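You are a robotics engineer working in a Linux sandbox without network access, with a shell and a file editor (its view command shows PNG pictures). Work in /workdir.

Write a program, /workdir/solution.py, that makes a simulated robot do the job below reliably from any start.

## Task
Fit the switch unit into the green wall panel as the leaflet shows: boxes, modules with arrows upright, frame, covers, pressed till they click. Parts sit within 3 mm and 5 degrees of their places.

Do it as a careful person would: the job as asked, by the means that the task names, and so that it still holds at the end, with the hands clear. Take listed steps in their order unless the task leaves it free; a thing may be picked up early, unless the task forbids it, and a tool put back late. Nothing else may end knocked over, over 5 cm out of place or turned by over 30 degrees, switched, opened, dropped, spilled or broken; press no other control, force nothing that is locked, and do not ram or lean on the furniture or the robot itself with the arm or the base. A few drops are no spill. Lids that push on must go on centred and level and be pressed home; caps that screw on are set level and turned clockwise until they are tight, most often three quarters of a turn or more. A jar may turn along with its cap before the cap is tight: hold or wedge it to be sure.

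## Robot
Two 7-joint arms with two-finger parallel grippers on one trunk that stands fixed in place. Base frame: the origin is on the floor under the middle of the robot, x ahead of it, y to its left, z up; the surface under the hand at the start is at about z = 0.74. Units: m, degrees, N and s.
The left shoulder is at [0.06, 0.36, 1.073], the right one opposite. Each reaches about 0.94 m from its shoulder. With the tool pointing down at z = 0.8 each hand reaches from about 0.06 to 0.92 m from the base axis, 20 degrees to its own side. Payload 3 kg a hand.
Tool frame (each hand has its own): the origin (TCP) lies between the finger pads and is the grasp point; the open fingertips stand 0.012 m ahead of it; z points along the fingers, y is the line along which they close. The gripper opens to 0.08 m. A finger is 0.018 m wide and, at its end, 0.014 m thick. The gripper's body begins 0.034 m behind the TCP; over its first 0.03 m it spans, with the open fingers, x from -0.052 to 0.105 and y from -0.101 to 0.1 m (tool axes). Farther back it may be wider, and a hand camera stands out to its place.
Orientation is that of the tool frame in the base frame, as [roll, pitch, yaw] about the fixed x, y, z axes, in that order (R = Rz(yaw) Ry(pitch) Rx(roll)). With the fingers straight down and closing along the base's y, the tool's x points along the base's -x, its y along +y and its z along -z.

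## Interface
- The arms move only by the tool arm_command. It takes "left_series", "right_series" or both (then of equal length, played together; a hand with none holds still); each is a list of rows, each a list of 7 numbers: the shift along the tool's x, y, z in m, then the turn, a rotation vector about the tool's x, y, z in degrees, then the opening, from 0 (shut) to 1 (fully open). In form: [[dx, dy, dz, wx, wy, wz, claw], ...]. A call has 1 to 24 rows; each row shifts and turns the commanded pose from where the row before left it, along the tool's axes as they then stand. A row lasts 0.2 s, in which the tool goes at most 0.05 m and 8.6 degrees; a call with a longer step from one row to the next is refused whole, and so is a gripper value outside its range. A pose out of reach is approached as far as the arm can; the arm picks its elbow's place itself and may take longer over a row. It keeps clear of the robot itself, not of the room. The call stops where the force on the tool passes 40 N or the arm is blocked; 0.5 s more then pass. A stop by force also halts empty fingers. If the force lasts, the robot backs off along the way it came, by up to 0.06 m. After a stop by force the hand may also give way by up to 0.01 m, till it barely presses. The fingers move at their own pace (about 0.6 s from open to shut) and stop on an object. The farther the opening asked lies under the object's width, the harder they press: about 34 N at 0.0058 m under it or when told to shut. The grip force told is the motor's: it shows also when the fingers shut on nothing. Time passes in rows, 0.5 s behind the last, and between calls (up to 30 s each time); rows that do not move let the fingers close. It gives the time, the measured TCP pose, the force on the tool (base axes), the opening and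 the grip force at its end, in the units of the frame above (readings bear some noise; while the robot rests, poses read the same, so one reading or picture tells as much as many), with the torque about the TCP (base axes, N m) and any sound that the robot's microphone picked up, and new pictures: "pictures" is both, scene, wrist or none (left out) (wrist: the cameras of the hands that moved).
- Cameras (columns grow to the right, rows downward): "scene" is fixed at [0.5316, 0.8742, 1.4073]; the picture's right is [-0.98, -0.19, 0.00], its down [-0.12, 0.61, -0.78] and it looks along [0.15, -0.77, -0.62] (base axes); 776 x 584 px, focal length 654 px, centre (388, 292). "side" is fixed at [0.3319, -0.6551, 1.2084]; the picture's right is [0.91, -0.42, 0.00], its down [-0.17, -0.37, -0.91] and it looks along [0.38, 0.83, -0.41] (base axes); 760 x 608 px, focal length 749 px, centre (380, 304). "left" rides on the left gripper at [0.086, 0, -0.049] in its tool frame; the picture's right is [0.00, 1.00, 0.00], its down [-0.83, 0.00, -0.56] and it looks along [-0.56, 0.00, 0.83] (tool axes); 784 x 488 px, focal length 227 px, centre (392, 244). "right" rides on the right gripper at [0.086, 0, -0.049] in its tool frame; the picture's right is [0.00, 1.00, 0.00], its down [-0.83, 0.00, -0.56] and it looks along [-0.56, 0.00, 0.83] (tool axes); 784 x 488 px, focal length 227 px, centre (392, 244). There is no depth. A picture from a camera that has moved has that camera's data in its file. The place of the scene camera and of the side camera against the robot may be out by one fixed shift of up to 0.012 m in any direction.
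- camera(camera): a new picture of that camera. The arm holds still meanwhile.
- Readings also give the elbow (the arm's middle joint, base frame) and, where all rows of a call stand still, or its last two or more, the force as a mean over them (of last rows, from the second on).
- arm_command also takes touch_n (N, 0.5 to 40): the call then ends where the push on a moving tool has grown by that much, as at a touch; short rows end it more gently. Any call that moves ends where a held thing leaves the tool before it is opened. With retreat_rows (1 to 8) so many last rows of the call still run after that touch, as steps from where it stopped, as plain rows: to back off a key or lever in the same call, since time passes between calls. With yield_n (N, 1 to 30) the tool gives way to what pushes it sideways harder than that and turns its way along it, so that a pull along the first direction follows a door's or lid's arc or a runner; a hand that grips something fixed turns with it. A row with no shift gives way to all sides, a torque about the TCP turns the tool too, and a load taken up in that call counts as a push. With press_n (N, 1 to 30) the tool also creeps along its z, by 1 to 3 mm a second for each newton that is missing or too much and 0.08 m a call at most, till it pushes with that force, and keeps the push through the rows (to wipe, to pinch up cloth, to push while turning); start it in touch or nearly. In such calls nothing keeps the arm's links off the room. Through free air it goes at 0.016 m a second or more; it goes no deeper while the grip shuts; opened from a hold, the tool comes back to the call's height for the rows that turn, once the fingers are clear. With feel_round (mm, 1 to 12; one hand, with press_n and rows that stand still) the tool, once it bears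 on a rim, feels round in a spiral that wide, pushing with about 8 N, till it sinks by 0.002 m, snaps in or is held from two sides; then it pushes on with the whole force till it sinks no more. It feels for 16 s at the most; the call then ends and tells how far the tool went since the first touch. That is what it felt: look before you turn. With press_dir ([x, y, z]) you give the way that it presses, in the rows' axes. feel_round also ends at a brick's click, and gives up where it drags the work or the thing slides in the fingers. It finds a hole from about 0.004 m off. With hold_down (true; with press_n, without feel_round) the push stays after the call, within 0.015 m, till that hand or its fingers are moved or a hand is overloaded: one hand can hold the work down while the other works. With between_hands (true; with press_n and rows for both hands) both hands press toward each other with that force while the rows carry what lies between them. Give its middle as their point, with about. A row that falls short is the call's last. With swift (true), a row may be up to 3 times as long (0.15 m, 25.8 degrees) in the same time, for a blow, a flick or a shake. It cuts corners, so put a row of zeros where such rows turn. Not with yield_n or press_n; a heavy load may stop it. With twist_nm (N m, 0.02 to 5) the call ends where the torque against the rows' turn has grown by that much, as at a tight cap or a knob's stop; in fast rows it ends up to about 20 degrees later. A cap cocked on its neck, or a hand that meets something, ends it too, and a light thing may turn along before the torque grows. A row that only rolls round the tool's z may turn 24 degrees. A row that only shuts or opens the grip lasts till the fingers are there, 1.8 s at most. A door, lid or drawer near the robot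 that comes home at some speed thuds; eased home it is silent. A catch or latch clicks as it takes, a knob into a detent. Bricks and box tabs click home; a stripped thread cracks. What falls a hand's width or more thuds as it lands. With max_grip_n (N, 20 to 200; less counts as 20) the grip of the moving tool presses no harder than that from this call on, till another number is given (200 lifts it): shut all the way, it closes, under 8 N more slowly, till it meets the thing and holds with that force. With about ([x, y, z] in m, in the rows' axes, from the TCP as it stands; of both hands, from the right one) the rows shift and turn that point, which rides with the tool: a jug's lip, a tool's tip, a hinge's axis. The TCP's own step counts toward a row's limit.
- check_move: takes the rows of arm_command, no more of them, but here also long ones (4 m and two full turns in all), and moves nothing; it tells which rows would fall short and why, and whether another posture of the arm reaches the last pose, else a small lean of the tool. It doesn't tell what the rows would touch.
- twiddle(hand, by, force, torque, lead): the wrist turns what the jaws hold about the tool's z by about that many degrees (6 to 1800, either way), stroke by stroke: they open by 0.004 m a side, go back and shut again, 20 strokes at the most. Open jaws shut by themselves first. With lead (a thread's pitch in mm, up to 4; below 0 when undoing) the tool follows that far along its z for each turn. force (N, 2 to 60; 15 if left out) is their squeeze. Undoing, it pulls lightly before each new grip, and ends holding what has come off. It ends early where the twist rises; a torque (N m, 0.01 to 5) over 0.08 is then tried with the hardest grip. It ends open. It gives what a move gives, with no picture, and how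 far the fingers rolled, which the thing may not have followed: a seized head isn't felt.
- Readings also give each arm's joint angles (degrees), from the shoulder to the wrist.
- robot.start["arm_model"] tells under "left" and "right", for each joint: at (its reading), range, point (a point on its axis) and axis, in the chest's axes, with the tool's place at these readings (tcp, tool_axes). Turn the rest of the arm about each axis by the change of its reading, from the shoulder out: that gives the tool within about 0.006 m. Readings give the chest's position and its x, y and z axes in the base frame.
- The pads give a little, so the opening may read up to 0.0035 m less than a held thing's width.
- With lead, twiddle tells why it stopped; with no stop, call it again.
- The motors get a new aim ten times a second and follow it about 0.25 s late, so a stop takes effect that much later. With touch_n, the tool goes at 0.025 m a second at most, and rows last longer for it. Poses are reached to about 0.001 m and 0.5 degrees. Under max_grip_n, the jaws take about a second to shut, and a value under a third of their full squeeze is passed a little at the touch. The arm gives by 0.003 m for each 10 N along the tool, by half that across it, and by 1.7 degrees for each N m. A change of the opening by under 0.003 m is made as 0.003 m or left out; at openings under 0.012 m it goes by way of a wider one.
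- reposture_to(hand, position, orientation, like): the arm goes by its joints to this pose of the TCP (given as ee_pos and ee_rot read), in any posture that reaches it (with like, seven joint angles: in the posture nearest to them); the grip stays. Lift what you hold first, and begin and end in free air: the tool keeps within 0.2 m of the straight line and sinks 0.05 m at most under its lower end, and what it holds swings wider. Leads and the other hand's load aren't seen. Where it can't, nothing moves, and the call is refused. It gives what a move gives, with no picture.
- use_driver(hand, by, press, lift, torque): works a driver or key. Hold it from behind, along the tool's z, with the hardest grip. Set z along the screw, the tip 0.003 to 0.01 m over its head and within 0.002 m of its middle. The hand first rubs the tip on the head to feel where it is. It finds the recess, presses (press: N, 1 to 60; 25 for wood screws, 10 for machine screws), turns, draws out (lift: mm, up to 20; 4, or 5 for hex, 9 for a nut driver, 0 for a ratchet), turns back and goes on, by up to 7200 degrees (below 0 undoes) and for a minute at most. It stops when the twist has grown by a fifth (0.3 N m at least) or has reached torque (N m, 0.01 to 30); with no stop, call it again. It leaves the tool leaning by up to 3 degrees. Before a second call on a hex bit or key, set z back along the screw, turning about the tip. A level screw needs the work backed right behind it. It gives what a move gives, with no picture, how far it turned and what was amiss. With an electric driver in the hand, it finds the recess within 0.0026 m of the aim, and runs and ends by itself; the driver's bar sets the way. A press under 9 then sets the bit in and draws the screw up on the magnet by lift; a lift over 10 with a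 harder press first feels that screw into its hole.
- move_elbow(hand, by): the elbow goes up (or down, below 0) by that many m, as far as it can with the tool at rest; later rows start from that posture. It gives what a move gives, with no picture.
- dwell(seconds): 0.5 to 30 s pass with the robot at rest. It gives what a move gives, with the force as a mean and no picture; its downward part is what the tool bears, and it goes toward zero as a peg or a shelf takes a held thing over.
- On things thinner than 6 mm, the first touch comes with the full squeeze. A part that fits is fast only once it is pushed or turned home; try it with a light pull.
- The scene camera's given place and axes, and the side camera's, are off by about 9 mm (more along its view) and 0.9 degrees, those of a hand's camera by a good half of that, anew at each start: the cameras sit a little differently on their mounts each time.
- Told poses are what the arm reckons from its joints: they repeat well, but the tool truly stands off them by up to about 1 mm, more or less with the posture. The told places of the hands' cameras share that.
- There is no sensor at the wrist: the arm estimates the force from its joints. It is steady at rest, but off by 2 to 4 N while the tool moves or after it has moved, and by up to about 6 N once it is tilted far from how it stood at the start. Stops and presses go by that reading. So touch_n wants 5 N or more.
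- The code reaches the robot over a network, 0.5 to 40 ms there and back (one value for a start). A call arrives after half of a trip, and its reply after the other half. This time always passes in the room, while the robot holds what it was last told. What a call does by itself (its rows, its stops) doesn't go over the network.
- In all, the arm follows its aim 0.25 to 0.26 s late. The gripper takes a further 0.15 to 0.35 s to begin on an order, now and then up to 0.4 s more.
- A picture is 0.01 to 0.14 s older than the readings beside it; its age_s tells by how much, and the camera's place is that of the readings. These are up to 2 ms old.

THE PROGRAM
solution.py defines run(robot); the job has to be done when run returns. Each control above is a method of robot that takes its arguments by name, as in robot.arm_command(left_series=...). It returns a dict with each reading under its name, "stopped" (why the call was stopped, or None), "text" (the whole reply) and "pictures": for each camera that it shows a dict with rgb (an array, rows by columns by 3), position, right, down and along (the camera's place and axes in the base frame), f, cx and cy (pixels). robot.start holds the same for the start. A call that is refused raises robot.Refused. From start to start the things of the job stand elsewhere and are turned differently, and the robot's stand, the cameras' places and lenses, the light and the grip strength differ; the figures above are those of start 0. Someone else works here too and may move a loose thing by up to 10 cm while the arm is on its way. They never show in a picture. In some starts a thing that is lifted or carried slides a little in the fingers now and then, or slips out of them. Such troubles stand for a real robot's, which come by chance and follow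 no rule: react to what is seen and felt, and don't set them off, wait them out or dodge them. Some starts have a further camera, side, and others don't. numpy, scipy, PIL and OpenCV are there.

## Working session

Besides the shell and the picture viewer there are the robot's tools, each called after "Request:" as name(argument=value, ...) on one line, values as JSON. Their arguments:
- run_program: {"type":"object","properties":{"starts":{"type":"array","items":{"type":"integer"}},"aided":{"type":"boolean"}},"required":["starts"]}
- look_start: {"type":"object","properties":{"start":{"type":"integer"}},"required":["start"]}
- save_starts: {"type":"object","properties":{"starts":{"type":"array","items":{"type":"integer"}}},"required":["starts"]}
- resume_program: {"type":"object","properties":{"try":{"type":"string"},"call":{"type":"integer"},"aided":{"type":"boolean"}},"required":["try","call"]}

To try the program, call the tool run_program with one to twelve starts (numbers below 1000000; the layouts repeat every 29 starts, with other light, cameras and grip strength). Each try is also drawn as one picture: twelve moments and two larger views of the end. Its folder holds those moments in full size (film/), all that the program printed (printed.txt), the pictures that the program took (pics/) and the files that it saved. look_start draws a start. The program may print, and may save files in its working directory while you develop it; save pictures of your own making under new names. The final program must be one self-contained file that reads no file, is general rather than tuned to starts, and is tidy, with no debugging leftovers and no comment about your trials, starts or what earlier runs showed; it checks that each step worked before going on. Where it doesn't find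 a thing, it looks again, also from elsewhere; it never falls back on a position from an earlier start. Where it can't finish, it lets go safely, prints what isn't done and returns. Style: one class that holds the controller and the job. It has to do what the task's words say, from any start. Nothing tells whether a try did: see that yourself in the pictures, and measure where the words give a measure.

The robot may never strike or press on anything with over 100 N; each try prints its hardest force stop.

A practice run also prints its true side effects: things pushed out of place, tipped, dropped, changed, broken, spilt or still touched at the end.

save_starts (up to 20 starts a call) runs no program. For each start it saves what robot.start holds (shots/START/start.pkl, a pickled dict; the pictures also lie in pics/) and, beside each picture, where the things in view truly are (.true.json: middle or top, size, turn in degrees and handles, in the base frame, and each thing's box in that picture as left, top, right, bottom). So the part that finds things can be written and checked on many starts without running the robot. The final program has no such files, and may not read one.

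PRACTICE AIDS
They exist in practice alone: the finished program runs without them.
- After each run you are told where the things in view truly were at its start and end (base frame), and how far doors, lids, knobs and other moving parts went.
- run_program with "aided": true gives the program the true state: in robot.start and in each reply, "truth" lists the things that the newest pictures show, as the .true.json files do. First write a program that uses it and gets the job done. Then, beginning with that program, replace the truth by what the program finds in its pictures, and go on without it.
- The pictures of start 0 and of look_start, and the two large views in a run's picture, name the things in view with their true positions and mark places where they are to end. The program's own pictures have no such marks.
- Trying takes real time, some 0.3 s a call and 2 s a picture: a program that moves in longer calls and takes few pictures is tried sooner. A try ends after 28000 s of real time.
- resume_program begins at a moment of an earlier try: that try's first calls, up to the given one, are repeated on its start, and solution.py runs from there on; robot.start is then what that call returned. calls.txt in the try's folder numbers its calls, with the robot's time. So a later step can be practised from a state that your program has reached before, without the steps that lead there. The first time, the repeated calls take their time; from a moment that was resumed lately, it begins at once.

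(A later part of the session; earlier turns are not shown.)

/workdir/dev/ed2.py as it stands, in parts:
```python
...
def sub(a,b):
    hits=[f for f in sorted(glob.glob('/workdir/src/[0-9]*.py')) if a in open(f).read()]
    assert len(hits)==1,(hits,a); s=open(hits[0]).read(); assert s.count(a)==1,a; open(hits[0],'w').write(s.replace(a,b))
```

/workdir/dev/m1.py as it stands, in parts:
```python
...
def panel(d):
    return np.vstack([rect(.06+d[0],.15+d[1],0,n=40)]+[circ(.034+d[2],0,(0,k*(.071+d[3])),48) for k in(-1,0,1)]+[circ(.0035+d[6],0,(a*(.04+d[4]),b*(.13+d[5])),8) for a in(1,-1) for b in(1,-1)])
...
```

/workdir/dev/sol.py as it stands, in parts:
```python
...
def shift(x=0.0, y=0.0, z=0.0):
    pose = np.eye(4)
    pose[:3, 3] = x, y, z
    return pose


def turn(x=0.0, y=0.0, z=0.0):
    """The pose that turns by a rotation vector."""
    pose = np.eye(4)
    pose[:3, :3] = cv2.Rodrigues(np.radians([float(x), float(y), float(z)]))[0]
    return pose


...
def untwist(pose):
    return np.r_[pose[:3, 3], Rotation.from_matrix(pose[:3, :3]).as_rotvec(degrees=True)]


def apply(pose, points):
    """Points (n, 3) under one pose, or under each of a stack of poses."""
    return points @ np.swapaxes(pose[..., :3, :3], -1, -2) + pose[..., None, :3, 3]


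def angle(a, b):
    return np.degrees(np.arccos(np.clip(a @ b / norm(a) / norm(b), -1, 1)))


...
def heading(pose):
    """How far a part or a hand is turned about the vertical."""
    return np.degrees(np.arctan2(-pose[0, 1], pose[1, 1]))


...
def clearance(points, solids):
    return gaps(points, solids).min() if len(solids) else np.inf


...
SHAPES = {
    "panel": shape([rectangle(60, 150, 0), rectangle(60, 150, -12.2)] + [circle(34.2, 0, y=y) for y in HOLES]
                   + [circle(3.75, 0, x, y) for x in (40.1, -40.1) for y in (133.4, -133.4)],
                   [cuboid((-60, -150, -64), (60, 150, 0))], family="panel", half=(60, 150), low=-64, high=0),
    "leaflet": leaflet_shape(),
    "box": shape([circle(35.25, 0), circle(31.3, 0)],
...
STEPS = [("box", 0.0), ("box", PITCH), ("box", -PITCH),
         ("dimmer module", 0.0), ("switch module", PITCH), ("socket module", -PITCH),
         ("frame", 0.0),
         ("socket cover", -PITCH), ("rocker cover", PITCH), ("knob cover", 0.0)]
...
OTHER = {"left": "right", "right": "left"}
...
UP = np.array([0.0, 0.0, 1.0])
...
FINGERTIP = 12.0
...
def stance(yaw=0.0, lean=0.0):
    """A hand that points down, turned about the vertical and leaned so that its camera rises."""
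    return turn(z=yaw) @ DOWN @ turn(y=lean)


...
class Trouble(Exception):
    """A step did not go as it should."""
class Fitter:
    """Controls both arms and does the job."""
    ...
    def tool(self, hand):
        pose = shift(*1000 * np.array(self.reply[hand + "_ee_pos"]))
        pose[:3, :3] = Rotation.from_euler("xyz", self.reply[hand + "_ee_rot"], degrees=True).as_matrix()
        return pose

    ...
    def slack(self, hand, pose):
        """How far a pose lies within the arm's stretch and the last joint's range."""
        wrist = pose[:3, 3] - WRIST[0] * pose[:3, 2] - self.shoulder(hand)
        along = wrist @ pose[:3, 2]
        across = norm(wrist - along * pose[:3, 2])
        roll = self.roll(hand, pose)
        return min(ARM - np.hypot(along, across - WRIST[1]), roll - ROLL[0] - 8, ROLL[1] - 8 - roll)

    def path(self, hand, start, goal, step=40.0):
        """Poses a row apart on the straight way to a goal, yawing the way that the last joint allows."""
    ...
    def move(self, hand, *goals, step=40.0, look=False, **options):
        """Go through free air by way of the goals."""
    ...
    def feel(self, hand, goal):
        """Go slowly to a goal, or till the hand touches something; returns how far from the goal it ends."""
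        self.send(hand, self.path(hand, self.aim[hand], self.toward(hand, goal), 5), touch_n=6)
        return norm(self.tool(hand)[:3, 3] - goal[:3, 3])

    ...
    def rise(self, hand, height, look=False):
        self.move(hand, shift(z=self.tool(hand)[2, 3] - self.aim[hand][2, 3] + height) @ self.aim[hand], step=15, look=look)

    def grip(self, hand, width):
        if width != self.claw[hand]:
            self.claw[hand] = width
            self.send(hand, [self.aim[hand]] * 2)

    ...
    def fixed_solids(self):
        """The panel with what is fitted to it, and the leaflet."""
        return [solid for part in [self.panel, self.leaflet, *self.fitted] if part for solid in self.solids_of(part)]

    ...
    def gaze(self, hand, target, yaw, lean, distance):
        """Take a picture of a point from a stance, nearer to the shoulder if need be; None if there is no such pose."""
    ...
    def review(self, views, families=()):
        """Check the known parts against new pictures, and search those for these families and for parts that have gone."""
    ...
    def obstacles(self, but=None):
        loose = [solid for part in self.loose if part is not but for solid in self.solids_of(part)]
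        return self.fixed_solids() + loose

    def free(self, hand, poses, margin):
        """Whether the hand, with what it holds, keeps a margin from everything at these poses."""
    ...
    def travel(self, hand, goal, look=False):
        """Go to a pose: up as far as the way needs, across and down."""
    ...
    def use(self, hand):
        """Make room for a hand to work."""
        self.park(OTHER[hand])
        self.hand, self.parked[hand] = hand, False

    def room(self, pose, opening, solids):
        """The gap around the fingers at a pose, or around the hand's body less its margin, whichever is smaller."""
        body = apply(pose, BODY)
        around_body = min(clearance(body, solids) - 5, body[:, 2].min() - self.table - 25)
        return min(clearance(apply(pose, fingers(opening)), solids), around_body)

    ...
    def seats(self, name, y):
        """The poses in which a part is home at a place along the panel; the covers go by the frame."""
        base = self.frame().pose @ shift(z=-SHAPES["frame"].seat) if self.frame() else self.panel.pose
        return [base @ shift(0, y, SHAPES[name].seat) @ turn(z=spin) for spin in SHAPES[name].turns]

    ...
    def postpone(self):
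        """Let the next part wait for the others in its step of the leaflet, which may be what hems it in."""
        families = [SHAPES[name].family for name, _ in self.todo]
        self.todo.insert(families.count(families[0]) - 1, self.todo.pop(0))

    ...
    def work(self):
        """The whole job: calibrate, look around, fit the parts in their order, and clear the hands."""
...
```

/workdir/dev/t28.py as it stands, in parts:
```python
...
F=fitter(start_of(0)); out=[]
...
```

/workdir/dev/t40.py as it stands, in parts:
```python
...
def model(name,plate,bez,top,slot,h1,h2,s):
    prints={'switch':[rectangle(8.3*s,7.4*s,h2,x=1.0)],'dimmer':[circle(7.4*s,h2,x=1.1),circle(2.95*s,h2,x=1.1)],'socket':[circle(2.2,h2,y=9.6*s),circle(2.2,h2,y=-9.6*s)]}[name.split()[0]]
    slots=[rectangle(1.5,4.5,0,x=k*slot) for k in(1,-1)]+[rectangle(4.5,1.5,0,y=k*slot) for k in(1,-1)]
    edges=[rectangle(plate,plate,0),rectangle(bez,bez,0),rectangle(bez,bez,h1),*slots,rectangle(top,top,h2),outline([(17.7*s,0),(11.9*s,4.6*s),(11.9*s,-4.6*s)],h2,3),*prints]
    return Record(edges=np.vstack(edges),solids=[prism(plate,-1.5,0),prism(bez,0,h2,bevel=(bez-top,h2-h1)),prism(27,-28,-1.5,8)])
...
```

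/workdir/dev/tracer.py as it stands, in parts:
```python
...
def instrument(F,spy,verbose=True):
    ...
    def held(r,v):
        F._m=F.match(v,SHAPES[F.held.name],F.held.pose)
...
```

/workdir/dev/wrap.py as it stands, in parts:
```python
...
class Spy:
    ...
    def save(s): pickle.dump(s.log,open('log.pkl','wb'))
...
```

View /workdir/view/a.png

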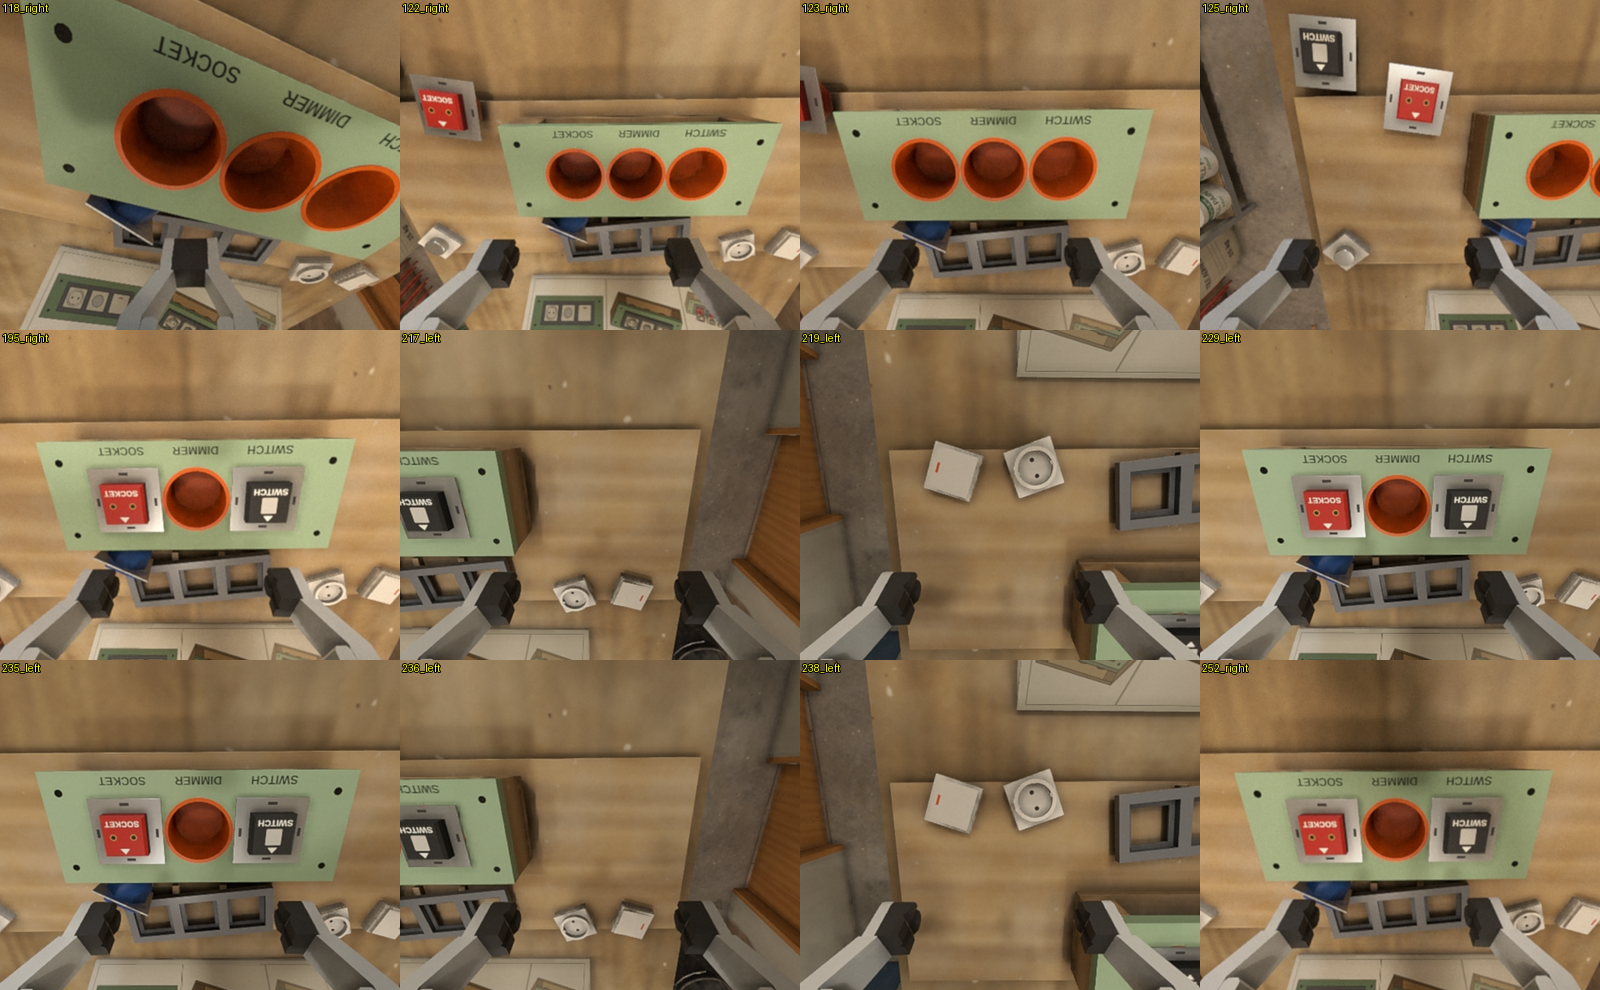

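```bash
cd /workdir && cp -r src src_bak10 && cat dev/exp13.py; echo ------; cat dev/build.py; echo ------; cat dev/ed2.py; echo ------; cat src/4_survey.py
```

```text
"""dev only: goes on after the frame has been lost"""
import contextlib, traceback
from sol import *
from exp1 import resume
from wrap import Spy
from tracer import instrument
def setup(robot,src,call,hand):
    spy=Spy(robot); F=resume(spy,src,call); spy.fitter=F; instrument(F,spy)
    F.held=None; F.hand=hand; F.parked={hand:False,OTHER[hand]:True}; F.claw={h:round(F.opening(h)) for h in HANDS}
    F.todo=list(STEPS[len(F.fitted):]); F.loose=[p for p in F.loose if p.name!='frame']; F.upset={'frame'}
    return spy,F
def pictures(robot,src,call,hand):
    spy,F=setup(robot,src,call,hand)
    with contextlib.redirect_stdout(open('trace.txt','w',buffering=1)):
        try:
            F.look(hand); P=F.panel.pose
            for x,how in ((0,(0,15,190)),(82,(0,10,300)),(15,(0,15,260)),(140,(180,24,225)),(82,(180,24,225)),(82,(180,0,150)),(82,(0,-20,150))):
                F.gaze(hand,apply(P,np.array([[x,0,-30]]))[0],*how)
        except Exception: traceback.print_exc()
    spy.save()
def go_on(robot,src,call,hand,upto=10):
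    spy,F=setup(robot,src,call,hand)
    for p in F.fitted: p.hole=PITCH*round(apply(inv(F.panel.pose),p.pose[None,:3,3])[0,1]/PITCH)
    with contextlib.redirect_stdout(open('trace.txt','w',buffering=1)):
        try:
            F.look(hand)
            while F.todo and len(F.fitted)<upto: F.fit_next(); F.secure(); print('OWED',F.owed)
            F.park(F.hand)
        except Exception: traceback.print_exc(file=__import__('sys').stdout)
    spy.save()
------
import glob,sys
src=''.join(open(f).read() for f in sorted(glob.glob('/workdir/src/[0-9]*.py')))
open('/workdir/dev/sol.py','w').write(src)
------
import glob
def sub(a,b):
    hits=[f for f in sorted(glob.glob('/workdir/src/[0-9]*.py')) if a in open(f).read()]
    assert len(hits)==1,(hits,a); s=open(hits[0]).read(); assert s.count(a)==1,a; open(hits[0],'w').write(s.replace(a,b))
------

    def solids_of(self, part):
        return move_solids(part.pose, SHAPES[part.name].solids)

    def fixed_solids(self):
        """The panel with what is fitted to it, and the leaflet."""
        return [solid for part in [self.panel, self.leaflet, *self.fitted] if part for solid in self.solids_of(part)]

    def spot_panel(self, view, doubt=24):
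        """The panel's pose from its green face, with its lettering toward -x; None if it is not in view.

        doubt: how far its height may seem to be off.
        """
        model, top = SHAPES["panel"], self.table + STAND
        points, green = self.plan_view(view, "panel", top)
        mask = cv2.morphologyEx((green > 0.5).astype(np.uint8), cv2.MORPH_OPEN, np.ones((2, 2)))
        count, labels = cv2.connectedComponents(cv2.morphologyEx(mask, cv2.MORPH_CLOSE, np.ones((5, 5))))
        best, others = (0.45, None), [solid for part in self.fitted for solid in self.solids_of(part)]
        for label in range(1, count):
            if np.sum(labels == label) < 600:
                continue
            middle, size, yaw = cv2.minAreaRect(points[labels == label][:, :2].astype(np.float32))
            yaw = wrap(2 * (yaw + 90 * (size[0] > size[1]))) / 2
            sight = self.eye(view)[:3, 3] - (*middle, top)
            guesses = [shift(*(*middle, top) + sight * z / sight[2]) @ turn(z=yaw + spin)
                       for z, spin in product(range(-doubt, doubt + 1, 6), (-3, 0, 3))]
            pose = self.search(view, model, guesses, grid(range(-6, 7, 3), range(-48, 49, 4), [0]), others)
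            pose = self.fit([view], model, pose, (10, 10, 0.3 + 0.4 * doubt, 2, 2, 5), others=others)
            best = best_of([best, (self.match(view, model, pose, others), pose)])
        if best[1] is None:
            return None
        strips = [apply(best[1], grid([x - 3, x, x + 3], range(-95, 96, 2), [0])) for x in (-48, 48)]
        ink = [np.mean(self.tones(view, strip)[2] < np.median(self.tones(view, strip)[2]) - 0.2) for strip in strips]
        return best[1] @ turn(z=180 * (ink[1] > ink[0] + 0.2))

    def gaze(self, hand, target, yaw, lean, distance):
        """Take a picture of a point from a stance, nearer to the shoulder if need be; None if there is no such pose."""
        pose = stance(yaw, lean)
        pose[:3, 3] = target - apply(pose @ CAMERA, np.array([[0, 0, distance]]))[0]
        inward = (self.shoulder(hand) - pose[:3, 3]) * (1, 1, 0)
        for way in range(0, 130, 20):
            nearer = shift(*way * inward / norm(inward)) @ pose
            if self.slack(hand, nearer) > 5 and self.free(hand, [nearer], 15):
                self.use(hand)
                with suppress(Trouble):
                    self.travel(hand, nearer, look=True)
                    return self.view
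        return None

    def find_panel(self, hand):
        """Find the panel from where the hand is, else from above the table."""
        pose = self.spot_panel(self.look(hand))
        for x, y in product((620, 480, 740), (0, 250, -250)):
            if pose is None and self.gaze(hand, np.array([x, y, self.table]), 0, 10, 380):
                pose = self.spot_panel(self.view)
        if pose is None:
            raise Trouble("the panel was not found")
        self.panel = Record(name="panel", pose=pose)

    def calibrate(self, hand):
        """Find how a hand's camera sits on its mount from several views of the panel."""
        side, model = SIDE[hand], SHAPES["panel"]
        stances = [(0, -12, 330), (0, 22, 250), (40 * side, 12, 185), (-55 * side, 15, 185), (-120 * side, 10, 185)]
        for _ in range(3):
            self.find_panel(hand)
            middle, self.mount[hand] = self.panel.pose[:3, 3], CAMERA
            views = [view for how in stances if (view := self.gaze(hand, middle, *how))]
            seen = [(view, pose) for view in views if (pose := self.spot_panel(view)) is not None]
            if len(seen) < 4:
                continue
            self.mount[hand], pose = self.hand_eye(hand, seen)
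            pose = self.fit(views, model, pose, (30, 30, 30, 0.02, 0.02, 30), (6, 5, 4, 3, 2, 2, 1.5, 1.5), calibrate=True)
            if sorted(self.match(view, model, pose) for view in views)[-4] > 0.7:
                self.panel.pose, self.table = level(pose), pose[2, 3] - STAND
                return views
        raise Trouble(f"the {hand} camera could not be calibrated")

    def hand_eye(self, hand, seen):
        """A first mount and panel pose: the shift of the camera that makes all sightings of the panel agree."""
        rows = np.vstack([np.c_[-self.eye(view)[:3, :3], np.eye(3)] for view, _ in seen])
        places = np.ravel([pose[:3, 3] for _, pose in seen])
        solved = np.linalg.lstsq(np.r_[rows, 0.05 * np.eye(3, 6)], np.r_[places, 0, 0, 0], rcond=None)[0]
        return self.mount[hand] @ shift(*solved[:3]), shift(*solved[3:]) @ turn(z=heading(seen[-1][1]))

    def find_leaflet(self, views):
        """Find the leaflet behind the panel, so that the hands can keep off it."""
        model, others, upright = SHAPES["leaflet"], self.solids_of(self.panel), (20, 20, 0.5, 0.1, 0.1, 10)
        middle = shift(*self.panel.pose[:2, 3], self.table)
        for near in range(240, 440, 40):
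            guesses = [shift(near + x, y) @ middle @ turn(z=yaw)
                       for x, y, yaw in product((0, 20), (-130, 0, 130), range(-20, 21, 5))]
            pose = self.search(views[0], model, guesses, grid([-7, 0, 7], range(-65, 66, 10), [0]), others)
            pose = self.fit(views[:1], model, pose, upright, (7, 5, 4), others)
            pose = self.fit(views, model, pose, upright, (7, 5, 4, 3, 2, 2), others)
            score = self.score(views[0], model, pose, others)
            if score > (self.leaflet.score if self.leaflet else 0.3):
                self.leaflet = Record(name="leaflet", pose=pose, score=score)

    def shows(self, view, part, distance=400, slant=58):
        """Whether a picture should show a part well enough to judge it."""
        sight, model = self.eye(view)[:3, 3] - part.pose[:3, 3], SHAPES[part.name]
        rim = apply(part.pose, rectangle(*0.85 * np.array(model.half), model.high, step=17)[:, :3])
        near = norm(sight) < distance and angle(sight, part.pose[:3, 2]) < slant
        return near and self.seen(view, rim, self.fixed_solids()).mean() > 0.7

    def wanted(self):
        """How many parts of each name may still lie about."""
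        names = Counter(name for name, _ in STEPS) - Counter(part.name for part in [*self.fitted, self.held] if part)
        return names + Counter(kind for kind in TIPPED if any(TIPPED[kind].family in name for name in names))

    def note(self, found):
        """Add findings to the list of loose parts: the best at each place, and no more of a kind than the kit has."""
        found, wanted, self.loose = sorted(found + self.loose, key=lambda part: -part.score), self.wanted(), []
        for part in found:
            middle = part.pose[None, :3, 3]
            rivals = [other for other in self.loose
                      if (abs(apply(inv(other.pose), middle)[0]) < np.r_[SHAPES[other.name].half, 20] + 8).all()]
            if wanted[part.name] and not rivals:
                wanted[part.name] -= 1
                self.loose.append(part)

    def review(self, views, families=()):
        """Check the known parts against new pictures, and search those for these families and for parts that have gone."""
        def judge(part):
            showing, model = [view for view in views if self.shows(view, part)], SHAPES[part.name]
            pose = self.fit(showing, model, part.pose, (5, 5, 5, 5, 5, 5)) if showing else part.pose
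            scores = [self.score(view, model, pose) for view in showing] or [0.8 * part.score]
            return pose, (max(scores) + np.mean(scores)) / 2

        families = set(families)
        for part in self.loose:
            if part.score and any(self.shows(view, part) for view in views) and judge(part)[1] < 0.35:
                part.score = 0.0
                families.add(SHAPES[part.name].family)
        found = [part for view in views for part in self.detect(view, sorted(families))]
        for part in found:
            part.pose, part.score = judge(part)
        self.note(found)

    def survey(self, hand, families, x=0.0, y=250.0):
        """Look at a stretch of the table beside the panel from both sides."""
        places = apply(self.panel.pose, np.array([[x + 15, y * SIDE[hand], -55], [x + 140, y * SIDE[hand], -55]]))
        self.grip(hand, 80)
        views = [self.gaze(hand, places[0], 0, 15, 260), self.gaze(hand, places[1], 180, 24, 225)]
        self.review([view for view in views if view], families)

    def locate(self, name):
        """The loose parts of a name, else a tipped one that may be it, looked for in ever more places."""
        family = SHAPES[name].family
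        tours = [(hand, x, y) for x, y in ((0, 250), (0, 0), (-130, 150), (0, 380), (30, 170), (-340, 170))
                 for hand in sorted(HANDS, key=self.parked.get)]
        for hand, x, y in [*tours, (None, 0, 0)]:
            known = [part for part in self.loose if part.name == name and part.score > 0.42]
            tipped = [part for part in self.loose if part.name in TIPPED and family in part.name and part.score > 0.5]
            if known or tipped:
                return known or tipped[:1]
            if hand:
                self.survey(hand, [family], x, y)
        raise Trouble(f"no {name} was found")
```

```bash
cd /workdir && cat dev/exp14.py; echo -----; cat dev/solution_wrapper.py | head -70; echo ----; sed -n 176,320p src/3_vision.py; sed -n 100,138p src/1_head.py
```

```text
"""dev only: lets the frame go on its way, to practise the recovery"""
import contextlib, traceback, os, sys
from sol import *
from wrap import Spy
from tracer import instrument
def dropper(F,rng,drops,family='frame'):
    move=F.move; left=[drops]
    def m(hand,*goals,**k):
        if F.held and F.held.model.family==family and F.held.name not in TIPPED and len(goals)>1 and left[0] and k.get('look'):
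            left[0]-=1; poses=[F.aim[hand]]
            for g in goals:
                if not np.allclose(g,poses[-1]): poses+=F.path(hand,poses[-1],g,12)
            far=np.array([norm((p-poses[-1])[:2,3]) for p in poses]); want=rng.uniform(15,min(135,far[0]))
            i=max(int(np.argmax(far<want)),1)
            F.send(hand,poses[1:i+1]); F.claw[hand]=min(80,F.held.model.width+9); F.send(hand,[poses[i]]*2)
            print('DROPPED at',untwist(inv(F.panel.pose)@F.tool(hand)@inv(F.held.grasp)).round())
            raise Trouble('let go')
        return move(hand,*goals,**k)
    F.move=m
def run(robot,drops=2):
    spy=Spy(robot); F=Fitter(spy); spy.fitter=F; instrument(F,spy); out=open('trace.txt','w',buffering=1)
    n=int(os.getcwd().split('start')[-1]); dropper(F,np.random.default_rng(n),drops)
    del F.todo[7:]
    survey=F.survey; count=[0]
    def s(*a):
        count[0]+=1
        if count[0]>20: raise KeyboardInterrupt
        return survey(*a)
    F.survey=s
    with contextlib.redirect_stdout(out):
        try: F.work()
        except KeyboardInterrupt: print('GAVE UP')
        except Exception: traceback.print_exc(file=out)
    spy.save()
    for l in open('trace.txt'):
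        if not l.startswith(('[','  ')): print(l[:110].rstrip())
-----
import sys; sys.path.insert(0,'/workdir/dev')
from tracer import run
----
    # ------------------------------------------------------------ finding things

    def plan_view(self, view, family, z):
        """A family's colour mask laid flat on the level z around the camera, with the point of each cell."""
        x, y, height = self.eye(view)[:3, 3]
        radius = 1.7 * max(height - z, 30)
        span = np.arange(-radius, radius, CELL)
        points = np.dstack([*np.meshgrid(x + span, y + span, indexing="ij"), np.full((len(span),) * 2, z)])
        shown = self.seen(view, points.reshape(-1, 3)).reshape(points.shape[:2])
        shown &= norm(points[..., :2] - (x, y), axis=-1) < radius
        return points, self.sample(self.maps(view)[family], self.project(view, points)[0])[..., 0] * shown

    def blobs(self, view, family):
        """Points on the sight lines to patches that have the colour and size of a family of parts."""
        points, mask = self.plan_view(view, family, self.table + 35)
        _, labels, facts, _ = cv2.connectedComponentsWithStats((mask < 0.5).astype(np.uint8))
        mask[facts[labels, cv2.CC_STAT_AREA] < (60 / CELL) ** 2] = 1      # windows and print count as part of a patch
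        inner, outer = (cv2.GaussianBlur(mask, (0, 0), SHAPES[family].half[0] / CELL * share) for share in (0.6, 1.4))
        response = inner - outer
        peaks = (response == cv2.dilate(response, np.ones((9, 9)))) & (response > 0.1)
        return points[peaks][np.argsort(-response[peaks])]

    def fit_blob(self, view, kind, point):
        """The best pose of a kind of part near a sight line, and its score: first lying flat, then tilted."""
        models = [SHAPES[name] for name, _ in STEPS[-3:]] if kind == "cover" else [SHAPES[kind]]
        family, spins = SHAPES[kind].family, range(0, SHAPES[kind].period, 10)
        offsets = grid(range(-16, 17, 4), range(-80, 81, 5) if family == "frame" else range(-16, 17, 4), [0])
        floors, slopes = [self.table + 12 + 8 * (family == "frame"), self.table], [self.table + 8]
        eye, top = self.eye(view)[:3, 3], self.panel.pose[2, 3]
        if clearance((eye + (point - eye) * (top - eye[2]) / (point[2] - eye[2]))[None], self.solids_of(self.panel)) < 30:
            floors += [top + models[0].seat + models[0].low + 3, top + 4]
            slopes += [top + models[0].seat + models[0].low + 9]
        directions = [] if kind in TIPPED else np.radians(range(0, 360, 60))
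        tilts = [(0, 14), (0, -14), (0, 28)] if kind == "frame" else [(19 * np.cos(t), 19 * np.sin(t)) for t in directions]
        best = (0.0, None)
        for tilt, floor in [*product([(0, 0)], floors), *product(tilts, slopes)]:
            if best[0] > 0.76 or any(tilt) and best[0] < 0.25:
                break
            middle = eye + (point - eye) * (floor - 0.8 * models[0].low - eye[2]) / (point[2] - eye[2])
            guesses = [shift(*middle[:2], floor - models[0].low) @ turn(*tilt) @ turn(z=spin) for spin in spins]
            rough = self.search(view, SHAPES[kind], guesses, offsets)
            for model in models:
                guesses = [rough @ turn(z=spin) for spin in (-5, -2.5, 0, 2.5, 5)]
                pose = self.search(view, model, guesses, grid(range(-6, 7, 2), range(-6, 7, 2), [0]))
                spread = (10, 10, 5, 12, 12, 20) if any(tilt) else (10, 10, 2, 1, 1, 20)
                pose = self.fit([view], model, pose, spread, (4, 3, 2))
                pose = self.fit([view], model, pose, (10, 10, 10, 12, 12, 20), (3, 2, 1.5))
                best = best_of([best, (self.score(view, model, pose), pose)])
        return best

    def identify(self, view, kind, pose):
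        """Tell from its face which part of its family this is; returns it with its arrow along x, or None."""
        def face(spin, xs, ys, z):
            return self.tones(view, apply(pose @ turn(z=spin), grid(xs, ys, [z])))

        def arrow(spin):
            """How well the white print, freed of glare, shows an arrow above and lettering below."""
            x, y = np.mgrid[-18:19, -18:19]
            ink = cv2.morphologyEx(face(spin, x[:, 0], y[0], 12)[2].reshape(x.shape), cv2.MORPH_TOPHAT, np.ones((15, 15)))
            lettering, blank = (ink[(abs(abs(y) - 11) < 5) & (abs(x - middle) < 3)].mean() for middle in (-13, 13.5))
            return lettering + ink[(abs(y) < 2) & (abs(x - 13.5) < 1)].mean() - 2 * blank

        def mark(spin):
            return np.sort(face(spin, range(-21, -12), range(-6, 7), 3)[0])[-25:].mean()

        def holes(spin):
            def darkest(spin):
                return np.sort(face(spin, range(-3, 4), range(7, 13), 0.5)[2])[:6].mean()
            return (darkest(spin + 90) + darkest(spin + 270) - darkest(spin) - darkest(spin + 180)) / 2

        family = kind if kind.startswith("fallen") else SHAPES[kind].family
        quarters, choices = range(0, 360, 90), [(family, 0, 0.0)]
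        if family == "module":
            spin = max(quarters, key=arrow)
            red, blue, _ = face(spin, range(-16, 17, 2), range(-16, 17, 2), 12)
            name = "socket" if np.quantile(red, 0.8) > 0.1 else "dimmer" if np.quantile(blue - red, 0.8) > 0.7 else "switch"
            choices = [(name + " module", spin, 0.0)] * bool(arrow(spin) > 0.15)
        elif family == "cover":
            spin, across = max(quarters, key=mark), max((0, 90), key=holes)
            choices = [("knob cover", 0, 0.0), ("socket cover", across, np.clip(holes(across) - 0.15, -0.1, 0.15))]
            if mark(spin) - np.median([mark(other) for other in quarters]) > 0.2:
                choices = [("rocker cover", spin, 0.0)]
        if family in self.upset:
            choices.append(("upturned " + family, 0, -0.05))
        parts = []
        for name, spin, bonus in choices:
            fitted = self.fit([view], SHAPES[name], pose @ turn(z=spin), (5, 5, 5, 8, 8, 8), (3, 2, 2, 1.5))
            parts.append((Record(name=name, pose=fitted, score=self.score(view, SHAPES[name], fitted)), bonus))
        return max(parts, key=lambda item: item[0].score + item[1])[0] if parts else None

    def genuine(self, view, part):
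        """Tell a part on the unit from a likeness: it hides the edges under it, and a cover is brighter than the frame."""
        edges = self.visible_edges(view, self.unit(), self.panel.pose, ())
        edges = edges[hidden(apply(self.panel.pose, edges[:, :3]), self.eye(view)[:3, 3], self.solids_of(part))]
        if len(edges) > 15 and self.match(view, Record(edges=edges, solids=[]), self.panel.pose) > 0.55:
            return False
        frame = self.frame()
        if not frame or clearance(part.pose[None, :3, 3], self.solids_of(frame)) > 30:
            return True
        y = apply(inv(frame.pose), part.pose[None, :3, 3])[0, 1].clip(-PITCH, PITCH)
        rim = self.tones(view, apply(part.pose, rectangle(25.5, 25.5, 0)[:, :3]))[2]
        border = self.tones(view, apply(frame.pose, rectangle(32, 32, 0, y=PITCH * round(y / PITCH))[:, :3]))[2]
        return np.median(rim) > np.median(border) + 0.15

    def propped(self, view):
        """The best pose, with its score, of a frame that leans steeply on each of the panel's long sides."""
        model, others = SHAPES["frame"], self.fixed_solids()
        for side in (0, 180):
            rim = self.panel.pose @ turn(z=side) @ shift(SHAPES["panel"].half[0])
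            guesses = [rim @ turn(y=tilt) @ shift(32, 0, -model.low) @ turn(z=spin)
                       for tilt, spin in product(range(35, 86, 5), (0, -6, 6))]
            guesses = [guess for guess in guesses if self.shows(view, Record(name="frame", pose=guess), 520, 68)]
            if guesses:
                rough = self.search(view, model, guesses, grid(range(-18, 19, 3), range(-120, 121, 4), [0]), others)
                pose = self.lock_on(view, model, rough, (8, 8, 5, 8, 8, 8), others)[1]
                yield self.score(view, model, pose), pose, "frame"

    def candidates(self, view, family):
        """What may be a part of a family in a picture: its score, its pose and how it lies."""
        tipped = [kind for kind in TIPPED if family in self.upset and family in kind]
        behind = self.solids_of(self.leaflet) if self.leaflet else []
        points = self.blobs(view, family)
        around = apply(inv(self.panel.pose @ shift(-100)), points)[:, :2]
        points = points[~hidden(points, self.eye(view)[:3, 3], behind) & (abs(around) < (440, 520)).all(1)]
        seats = [self.seats(name, y)[0][:3, 3] for name, y in self.todo[:1] if family in name]
        for point in [*points[:8], *(seat for seat in seats if self.project(view, seat[None])[1][0])]:
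            best = *self.fit_blob(view, family, point), family
            for kind in tipped * bool(best[0] < 0.76):
                best = best_of([best, (*self.fit_blob(view, kind, point), kind)])
            yield best
        if family == "frame" and family in self.upset:
            yield from self.propped(view)

    def detect(self, view, families):
        """The loose parts of these families that a picture shows."""
        found = []
        for family in families:
            filled = [part.pose[:3, 3] for part in self.fitted if family in part.name]
            for score, pose, kind in self.candidates(view, family):
                part = self.identify(view, kind, pose) if score > 0.3 else None
                if part and part.score > 0.4 and -12 < part.pose[2, 3] + SHAPES[part.name].low - self.table < 130:
                    apart = all(norm(part.pose[:3, 3] - place) > 25 for place in filled)
                    if apart and self.shows(view, part, 520, 68) and self.genuine(view, part):
                        found.append(part)
        return found
    """A regular upright solid whose sides stand at a distance from its axis; a bevel (width, height) trims its top."""
    t = np.linspace(0, 2 * np.pi, sides, endpoint=False)
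    faces = [np.c_[np.cos(t), np.sin(t), 0 * t, 0 * t + half], [[0, 0, 1, high], [0, 0, -1, -low]]]
    if bevel:
        slope = bevel[0] / bevel[1]
        faces.append((faces[0] + (0, 0, slope, slope * (high - bevel[1]))) / np.hypot(1, slope))
    return np.vstack(faces)


def move_edges(pose, edges):
    return np.c_[apply(pose, edges[:, :3]), edges[:, 3:] @ pose[:3, :3].T]


def move_solids(pose, solids):
    normals = [solid[:, :3] @ pose[:3, :3].T for solid in solids]
    return [np.c_[n, solid[:, 3] + n @ pose[:3, 3]] for n, solid in zip(normals, solids)]


def hidden(points, eye, solids):
    """Which points have one of the solids between them and the eye."""
    covered = np.zeros(len(points), bool)
    for solid in solids:
        rate = (eye - points) @ solid[:, :3].T + 1e-9
        cut = (solid[:, 3] - 0.15 - points @ solid[:, :3].T) / rate
        covered |= np.where(rate < 0, cut, 0).max(1).clip(0) < np.where(rate > 0, cut, 1).min(1)
    return covered


def gaps(points, solids):
    """For each point a lower bound of its distance from the solids; negative inside one."""
    faces, starts = np.vstack(solids), np.cumsum([0] + [len(solid) for solid in solids[:-1]])
    return np.maximum.reduceat(points.reshape(-1, 3) @ faces[:, :3].T - faces[:, 3], starts, axis=1).min(1)


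def clearance(points, solids):
    return gaps(points, solids).min() if len(solids) else np.inf


# ---------------------------------------------------------------- the kit
```

```bash
cd /workdir && cat dev/exp1.py | head -70; echo ----; cat dev/wrap.py; echo ----; cat dev/tracer.py; ls dev
```

```text
import pickle, numpy as np
from sol import *
np.set_printoptions(precision=1,suppress=True,linewidth=200)
def resume(robot,run,call):
    L=pickle.load(open(f'/workdir/runs/{run}/log.pkl','rb')); e=[e for e in L if e['call']==call][0]
    st=dict(robot.start); 
    F=Fitter(robot)
    for k,v in pickle.loads(e['state']).items(): setattr(F,k,v)
    if F.held: F.held.model=SHAPES[F.held.name]
    F.hand=e['hand']; F.parked[OTHER[F.hand]]=True; F.table=F.panel.pose[2,3]-STAND
    F.claw[F.hand]=0 if F.held else F.opening(F.hand)
    return F
def run(robot,src='015_start6',call=267,y=0.0,number=1):
    F=resume(robot,src,call); hand=F.hand; part=F.held; model=SHAPES[part.name]; F.look(hand)
    out=open('exp.txt','w',buffering=1); rng=np.random.default_rng(1)
    def base(): 
        s=F.seats(part.name,y)[number]; m=F.panel.pose@shift(0,y,model.seat)
        s[:3,3]=(s[:3,3]+m[:3,3])/2; return s
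    for trial in range(30):
        method=('plain','dither','round')[trial%3]; r=(0,0,0,.7,.7,.7,1.3,1.3,1.3,2)[trial//3]
        if trial%3==0: a=rng.uniform(0,6.28)
        off=shift(r*np.cos(a),r*np.sin(a))
        F.track_held(F.view); F.track_panel(F.view,F.solids_of(part))
        F.move(hand,F.toward(hand,base()@shift(z=10)@part.grasp),step=4,look=True)
        F.track_held(F.view); F.track_panel(F.view,F.solids_of(part))
        F.settle(hand,off@base()@shift(z=9)@part.grasp); t0=F.reply['time']
        goal=off@base()@shift(z=F.drop(model,part.grasp)+.7)@part.grasp; note=''
        if method=='dither':
            g=F.toward(hand,goal); h=F.aim[hand][2,3]-g[2,3]
            poses=[shift(0.9*np.cos(t*.9),0.9*np.sin(t*.9),h-1.5-(h-1.5)*t/20)@g for t in range(21)]+[g]
            F.send(hand,poses,touch_n=7); miss=F.tool(hand)[2,3]-goal[2,3]
        else:
            miss=F.feel(hand,goal)
            if method=='round' and miss>2.5:
                note='first %.1f '%miss; d=(F.tool(hand)[:3,:3].T@-UP).tolist()
                F.send(hand,[F.aim[hand]]*2,press_n=8,feel_round=3,press_dir=d); F.aim[hand]=F.tool(hand)
                miss=F.tool(hand)[2,3]-goal[2,3]; note+=repr(F.reply['text'][:200])+str(F.reply['stopped'])
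        print(method,r,'miss %.1f'%miss,(F.tool(hand)-goal)[:2,3],'F',F.force(hand),'t %.1f'%(F.reply['time']-t0),'grasp',inv(part.grasp)[:3,3],'panel',F.panel.pose[:2,3],'frame',(inv(F.panel.pose)@F.frame().pose)[:2,3],F.clicks,note,file=out)
        F.rise(hand,12,look=True)
----
"""dev only: logs every call of a program"""
import pickle, numpy as np, traceback, time
class Spy:
    def __init__(s,robot):
        s.robot=robot; s.start=robot.start; s.Refused=robot.Refused; s.log=[]; s.n=0; s.tag=''; s.fitter=None; s.last=robot.start; s.truth=robot.start.get('truth')
    def __getattr__(s,name):
        f=getattr(s.robot,name)
        def call(*a,**k):
            r=f(*a,**k); s.n+=1; s.last=r
            if r.get('pictures') and r.get('truth'): s.truth=r['truth']
            for h,p in (r.get('pictures') or {}).items():
                F=s.fitter
                s.log.append(dict(tag=s.tag,call=s.n,hand=h,pic=p,truth=r.get('truth'),read={k:v for k,v in r.items() if k not in('pictures','truth')},
                    state=pickle.dumps(dict(mount=F.mount,panel=F.panel,leaflet=F.leaflet,held=strip(F.held),fitted=[strip(p) for p in F.fitted],loose=[strip(p) for p in F.loose]))))
            if r.get('stopped') or 'heard' in r['text']: print('      call',s.n,'t',r.get('time'),'|',(r.get('stopped') or '')[:110],[l for l in r['text'].split('\n') if 'heard' in l])
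            return r
        return call
    def save(s): pickle.dump(s.log,open('log.pkl','wb'))
def strip(p):
    return None if p is None else type(p)(**{k:v for k,v in vars(p).items() if k not in('views','model')})
----
"""dev only: prints what the fitter does"""
import numpy as np, functools, time
from sol import *
from wrap import Spy
np.set_printoptions(precision=2,suppress=True,linewidth=200)
def short(a): return ' '.join('%.2f'%x for x in a)
def instrument(F,spy,verbose=True):
    def hook(name,after):
        f=getattr(F,name)
        def g(*a,**k):
            old=spy.tag; spy.tag=name if name in('calibrate','survey','fetch','insert','release','press','lay_down') else old
            try: r=f(*a,**k)
            finally: spy.tag=old
            after(r,*a); return r
        setattr(F,name,g)
    P=lambda *a: print('[%d %.0fs]'%(spy.n,F.reply['time']),*a)
    hook('calibrate',lambda r,h:P('cal',h,short(untwist(inv(CAMERA)@F.mount[h])),'| panel',short(untwist(F.panel.pose)),len(r)))
    hook('find_leaflet',lambda r,v:P('leaflet',F.leaflet and (short(untwist(F.leaflet.pose)),round(F.leaflet.score,2))))
    hook('survey',lambda r,*a:P('survey',a,[f'{p.name} {p.score:.2f} {p.pose[0,3]:.0f},{p.pose[1,3]:.0f},{p.pose[2,3]:.0f} y{heading(p.pose):.0f} t{angle(p.pose[:3,2],UP):.0f}' for p in F.loose]))
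    hook('choose',lambda r,n,y,d:P('PLAN',n,y,r.hand,r.key,'lean %.0f cost %.0f'%(angle(-r.grasp[:3,2],UP),r.cost),'gape',r.gape,'spot' if r.spot is not None else ''))
    hook('confirm',lambda r,p:P(' confirm',r,p.name,'%.2f'%p.score,short(p.pose[:3,3]),'yaw %.1f tilt %.1f'%(heading(p.pose),angle(p.pose[:3,2],UP))))
    hook('fetch',lambda r,*a:P(' fetched op',F.opening(F.hand)))
    def held(r,v):
        F._m=F.match(v,SHAPES[F.held.name],F.held.pose)
    hook('track_held',held)
    def tp(r,v,o=()):
        if F.held:
            d=untwist(inv(F.panel.pose)@F.held.pose); P('   held m%.2f'%F._m,'in tool',short(untwist(inv(F.held.grasp))[:3]),'| on panel',short(d),'| panel m%.2f'%F.match(v,F.unit(),F.panel.pose,o),short(untwist(F.panel.pose)))
    hook('track_panel',tp)
    hook('feel',lambda r,h,g:P('   feel miss %.1f'%r,short(F.tool(h)[:3,3]-g[:3,3]),'F',F.force(h)))
    hook('push',lambda r,h,l:P('   push',F.owed,'F',F.force(h),'z %.1f'%F.tool(h)[2,3]))
    hook('in_seat',lambda r,v,n,y:P('  seat',n,r and (short(r.offset),round(F.match(v,SHAPES[n],r.pose,F.fixed_solids()),2))))
    for n in ('insert','release','press','lay_down'): hook(n,lambda r,*a:None)
def run(robot):
    import io,contextlib,sys
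    spy=Spy(robot); F=Fitter(spy); spy.fitter=F; instrument(F,spy)
    import os
    n=int(os.getcwd().split('start')[-1])
    if 5000<=n<5100: F.todo=[STEPS[i] for i in ((1,2,0,4,5,3,6,8,9,7),(2,0,1,5,3,4,6,9,7,8))[n%2]]
    out=open('trace.txt','w',buffering=1)
    try:
        with contextlib.redirect_stdout(out): F.work()
    finally:
        spy.save()
        for l in open('trace.txt'):
            if not l.startswith(('[','  ')): print(l,end='')
__pycache__
base.py
bias.npy
build.py
cal1.pkl
cal1b.pkl
ed.py
ed2.py
exp1.py
exp10.py
exp11.py
exp12.py
exp13.py
exp14.py
exp15.py
exp2.py
exp3.py
exp4.py
exp5.py
exp6.py
exp7.py
exp8.py
exp9.py
faces.py
final_v1.py
final_v2.py
final_v3.py
final_v4.py
final_v5.py
held
held_eval0.pkl
held_eval1.pkl
last.sh
m1.py
m2.py
m3.py
m4.py
m5.py
mc.py
mos.py
near.pkl
off.py
ranks.py
sheet.py
show.py
sol.py
solution_wrapper.py
summ.py
t1.py
t10.py
t10b.py
t11.py
t12.py
t13.py
t14.py
t15.py
t16.py
t17.py
t18.py
t19.py
t2.py
t20.py
t21.py
t22.py
t23.py
t24.py
t25.py
t26.py
t27.py
t28.py
t29.py
t3.py
t30.py
t31.py
t32.py
t33.py
t34.py
t35.py
t36.py
t37.py
t38.py
t39.py
t4.py
t40.py
t5.py
t6.py
t7.py
t8.py
t9.py
tr.sh
tracer.py
vis0.py
wrap.py
```

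```bash
cd /workdir && python3 - <<'E'
import sys; sys.path.insert(0,'dev')
from ed2 import sub
sub('''        self.clicks = 0                                           # heard so far
''','''        self.hemmed = set()                                       # names of parts that once left the fingers no room
        self.clicks = 0                                           # heard so far
''')
sub('''            parts[0].score = 0.0
            self.postpone()
''','''            parts[0].score = 0.0
            if name in self.hemmed:
                self.rake(parts[0])
            self.hemmed.add(name)
            self.postpone()
''')
sub('''        self.use(hand)
        self.grip(hand, 30)
        self.travel(hand, shift(z=45) @ start)
        if self.feel(hand, start) < 3.5:
            self.feel(hand, goal)
        self.loose.remove(frame)
        self.move(hand, shift(*3 * side[:3, 0]) @ self.aim[hand])
        self.rise(hand, 45, look=True)
''','''        self.stroke(frame, hand, 30, start, goal)

    def rake(self, part):
        """Slide a part that is hemmed in out into the open, if there is a way, and see how it lies then."""
        for hand, start, goal in islice(self.strokes(part), 1):
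            self.stroke(part, hand, 0, start, goal)
            self.look_again(part.pose[:3, 3] + (goal - start)[:3, 3], SHAPES[part.name].family)

    def stroke(self, part, hand, opening, start, goal):
        """Come down beside a part and push sideways to a goal, or till something resists."""
        self.use(hand)
        self.grip(hand, opening)
        self.travel(hand, shift(z=45) @ start)
        if self.feel(hand, start) < 3.5:
            self.feel(hand, goal)
        self.loose = [other for other in self.loose if other is not part]
        back = (start - goal)[:3, 3]
        self.move(hand, shift(*3 * back / norm(back)) @ self.aim[hand])
        self.rise(hand, 45, look=True)
''')
sub('''        self.grip(self.hand, 80)
        self.gaze(self.hand, self.tool(self.hand)[:3, 3] - 60 * UP, 0, 15, 200)
        self.review([self.view], [plan.model.family])
''','''        self.look_again(self.tool(self.hand)[:3, 3] - 60 * UP, plan.model.family)

    def look_again(self, point, family):
        """Look for a part of a family about the point where it was left."""
        self.grip(self.hand, 80)
        self.gaze(self.hand, point, 0, 15, 200)
        self.review([self.view], [family])
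''')
sub('''        return [shift(z=self.table - apply(pose, model.edges[:, :3])[:, 2].min()) @ pose for pose in poses]
''','''        return [shift(z=self.table - apply(pose, model.edges[:, :3])[:, 2].min()) @ pose for pose in poses]

    def ways_out(self, points, solids):
        """The shifts, shortest first, that bring a part's points past the fixed things to a free place near the panel."""
        fixed = self.fixed_solids()
        least = min(clearance(points, fixed), 0) - 2
        for length, bearing in product(range(30, 231, 25), range(0, 360, 15)):
            way = length * (self.panel.pose @ turn(z=bearing))[:3, 0]
            near = (abs(apply(inv(self.panel.pose), points + way).mean(0)[:2]) < (220, 280)).all()
            if near and clearance(points + way, solids) > 25:
                if min(clearance(points + share * way, fixed) for share in np.linspace(0, 1, 12)) > least:
                    yield way

    def strokes(self, part):
        """The hands with the starts and goals by which shut fingers push a part on the table along a way out."""
        points, solids = apply(part.pose, SHAPES[part.name].edges[:, :3]), self.obstacles(but=part)
        low, high, everything = points.min(0), points.max(0), self.obstacles()
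        middle = (low + high) / 2
        stances = [stance(heading(self.panel.pose) + spin, lean) @ shift(z=-FINGERTIP)
                   for lean, spin in product((0, 15, -15, 30, -30), range(0, 360, 90))]
        for way in self.ways_out(points, solids) if low[2] < self.table + 40 else ():
            ahead = way / norm(way)
            behind = middle + (((points - middle) @ ahead).min() - 22) * ahead
            for z, pose, hand in product(np.arange(middle[2], high[2] - 3, 6), stances, (self.hand, OTHER[self.hand])):
                start = shift(*behind[:2], z) @ pose
                poses = [shift(*share * (way + 12 * ahead)) @ start for share in np.linspace(0, 1, 12)]
                if min(self.slack(hand, pose) for pose in (shift(z=45) @ start, start, poses[-1])) > 8:
                    if self.room(start, 0, everything) > 1 and all(self.room(pose, 0, solids) > 1 for pose in poses):
                        yield hand, start, poses[-1]
''')
E
python3 dev/build.py && cat > dev/exp16.py <<'E'
"""dev only: traces a whole run, or lets parts go beside the panel to practise the recovery"""
import contextlib, traceback, os, sys, time
from sol import *
from wrap import Spy
from tracer import instrument
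def watch(F):
    rake, stroke = F.rake, F.stroke
    def r(part):
        print('RAKE',part.name,untwist(inv(F.panel.pose)@part.pose)[:3].round(),'yaw %.0f'%heading(part.pose)); t=time.process_time()
        rake(part); print('RAKED %.0fs'%(time.process_time()-t),[(p.name,round(p.score,2),apply(inv(F.panel.pose),p.pose[None,:3,3])[0].round().tolist()) for p in F.loose if SHAPES[p.name].family==SHAPES[part.name].family])
    def s(part,hand,opening,start,goal):
        print('STROKE',hand,apply(inv(F.panel.pose),np.array([start[:3,3],goal[:3,3]])).round().tolist(),'lean %.0f'%angle(-start[:3,2],UP))
        return stroke(part,hand,opening,start,goal)
    F.rake,F.stroke=r,s
def dropper(F,rng,family,drops):
    insert=F.insert; left=[drops]
    def i(plan,y):
        if F.held.model.family==family and left[0]:
            left[0]-=1; m=F.held.model
            for _ in range(200):
                side=rng.choice([1,1,1,-1]); x=side*rng.uniform(60,82)
                pose=F.panel.pose@shift(x,rng.uniform(-130,130),-m.low+rng.uniform(22,35))@turn(z=rng.uniform(-50,50))
                goal=pose@inv(shift(*F.panel.pose[:3,3]))@shift(*F.seats(F.held.name,y)[plan.seat][:3,3]*0)
                goal=pose@(inv(F.panel.pose)@F.seats(F.held.name,y)[plan.seat]*np.r_[np.c_[np.ones((3,3)),np.zeros(3)],np.ones((1,4))])@F.held.grasp
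                if F.slack(F.hand,goal)>10 and F.free(F.hand,[goal],10): break
            F.travel(F.hand,goal); F.grip(F.hand,min(80,m.width+14))
            print('DROPPED',F.held.name,'at',untwist(inv(F.panel.pose)@pose).round())
            raise Trouble('let go')
        return insert(plan,y)
    F.insert=i
def run(robot,family=None,drops=0,todo=None):
    spy=Spy(robot); F=Fitter(spy); spy.fitter=F; instrument(F,spy); watch(F); out=open('trace.txt','w',buffering=1)
    n=int(os.getcwd().split('start')[-1])
    if family: dropper(F,np.random.default_rng(n),family,drops)
    if todo: F.todo=[STEPS[k] for k in todo]
    survey=F.survey; count=[0]
    def s(*a):
        count[0]+=1
        if count[0]>24: raise KeyboardInterrupt
        return survey(*a)
    F.survey=s
    with contextlib.redirect_stdout(out):
        try: F.work()
        except KeyboardInterrupt: print('GAVE UP')
        except Exception: traceback.print_exc(file=out)
    spy.save()
    for l in open('trace.txt'):
        if not l.startswith(('[','  ')): print(l[:150].rstrip())
E
cat > solution.py <<'E'
import sys; sys.path.insert(0,'/workdir/dev')
from exp16 import run
E
python3 -c "import sys; sys.path.insert(0,'dev'); import exp16"
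```

```text
(no output)
```

Request:
run_program(starts=[4115], aided=true)

```text
start 4115: the program ran to its end; ended at 476 s after 285 calls; force stops 0; side effects: none; picture: runs/076_start4115/film.png
truly, at the start (base frame, m): grey triple frame middle [0.75, 0.05, 0.764], turned -90.0 degrees; orange cavity box middle [0.575, 0.267, 0.775], turned -90.0 degrees; orange cavity box middle [0.575, 0.37, 0.775], turned -90.0 degrees; orange cavity box middle [0.68, 0.267, 0.775], turned -90.0 degrees; black switch module middle [0.477, -0.278, 0.76], turned -95.0 degrees; rocker cover middle [0.774, 0.352, 0.761], turned 162.0 degrees; blue dimmer module middle [0.73, -0.161, 0.772], turned 2.0 degrees; knob cover middle [0.762, -0.285, 0.764], turned 41.0 degrees; red socket module middle [0.527, -0.175, 0.772], turned -98.0 degrees; socket cover middle [0.778, 0.259, 0.761], turned -160.0 degrees; green wall panel middle [0.6, 0.05, 0.784], turned -90.0 degrees; switch kit board middle [0.66, 0.05, 0.75], turned -90.0 degrees
truly, at the end (base frame, m): grey triple frame middle [0.6, 0.05, 0.824], turned -90.0 degrees; orange cavity box middle [0.601, -0.021, 0.794], turned -125.0 degrees; orange cavity box middle [0.601, 0.121, 0.794], turned -122.0 degrees; orange cavity box middle [0.601, 0.05, 0.794], turned -115.0 degrees; black switch module middle [0.601, 0.121, 0.811], turned -90.0 degrees; rocker cover middle [0.601, 0.121, 0.83], turned -90.0 degrees; blue dimmer module middle [0.601, 0.05, 0.811], turned -90.0 degrees; knob cover middle [0.601, 0.05, 0.834], turned 91.0 degrees; red socket module middle [0.601, -0.021, 0.811], turned -90.0 degrees; socket cover middle [0.601, -0.021, 0.831], turned 90.0 degrees
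```

```bash
cd /workdir && cp dev/final_v5.py solution.py
```

```text
(no output)
```

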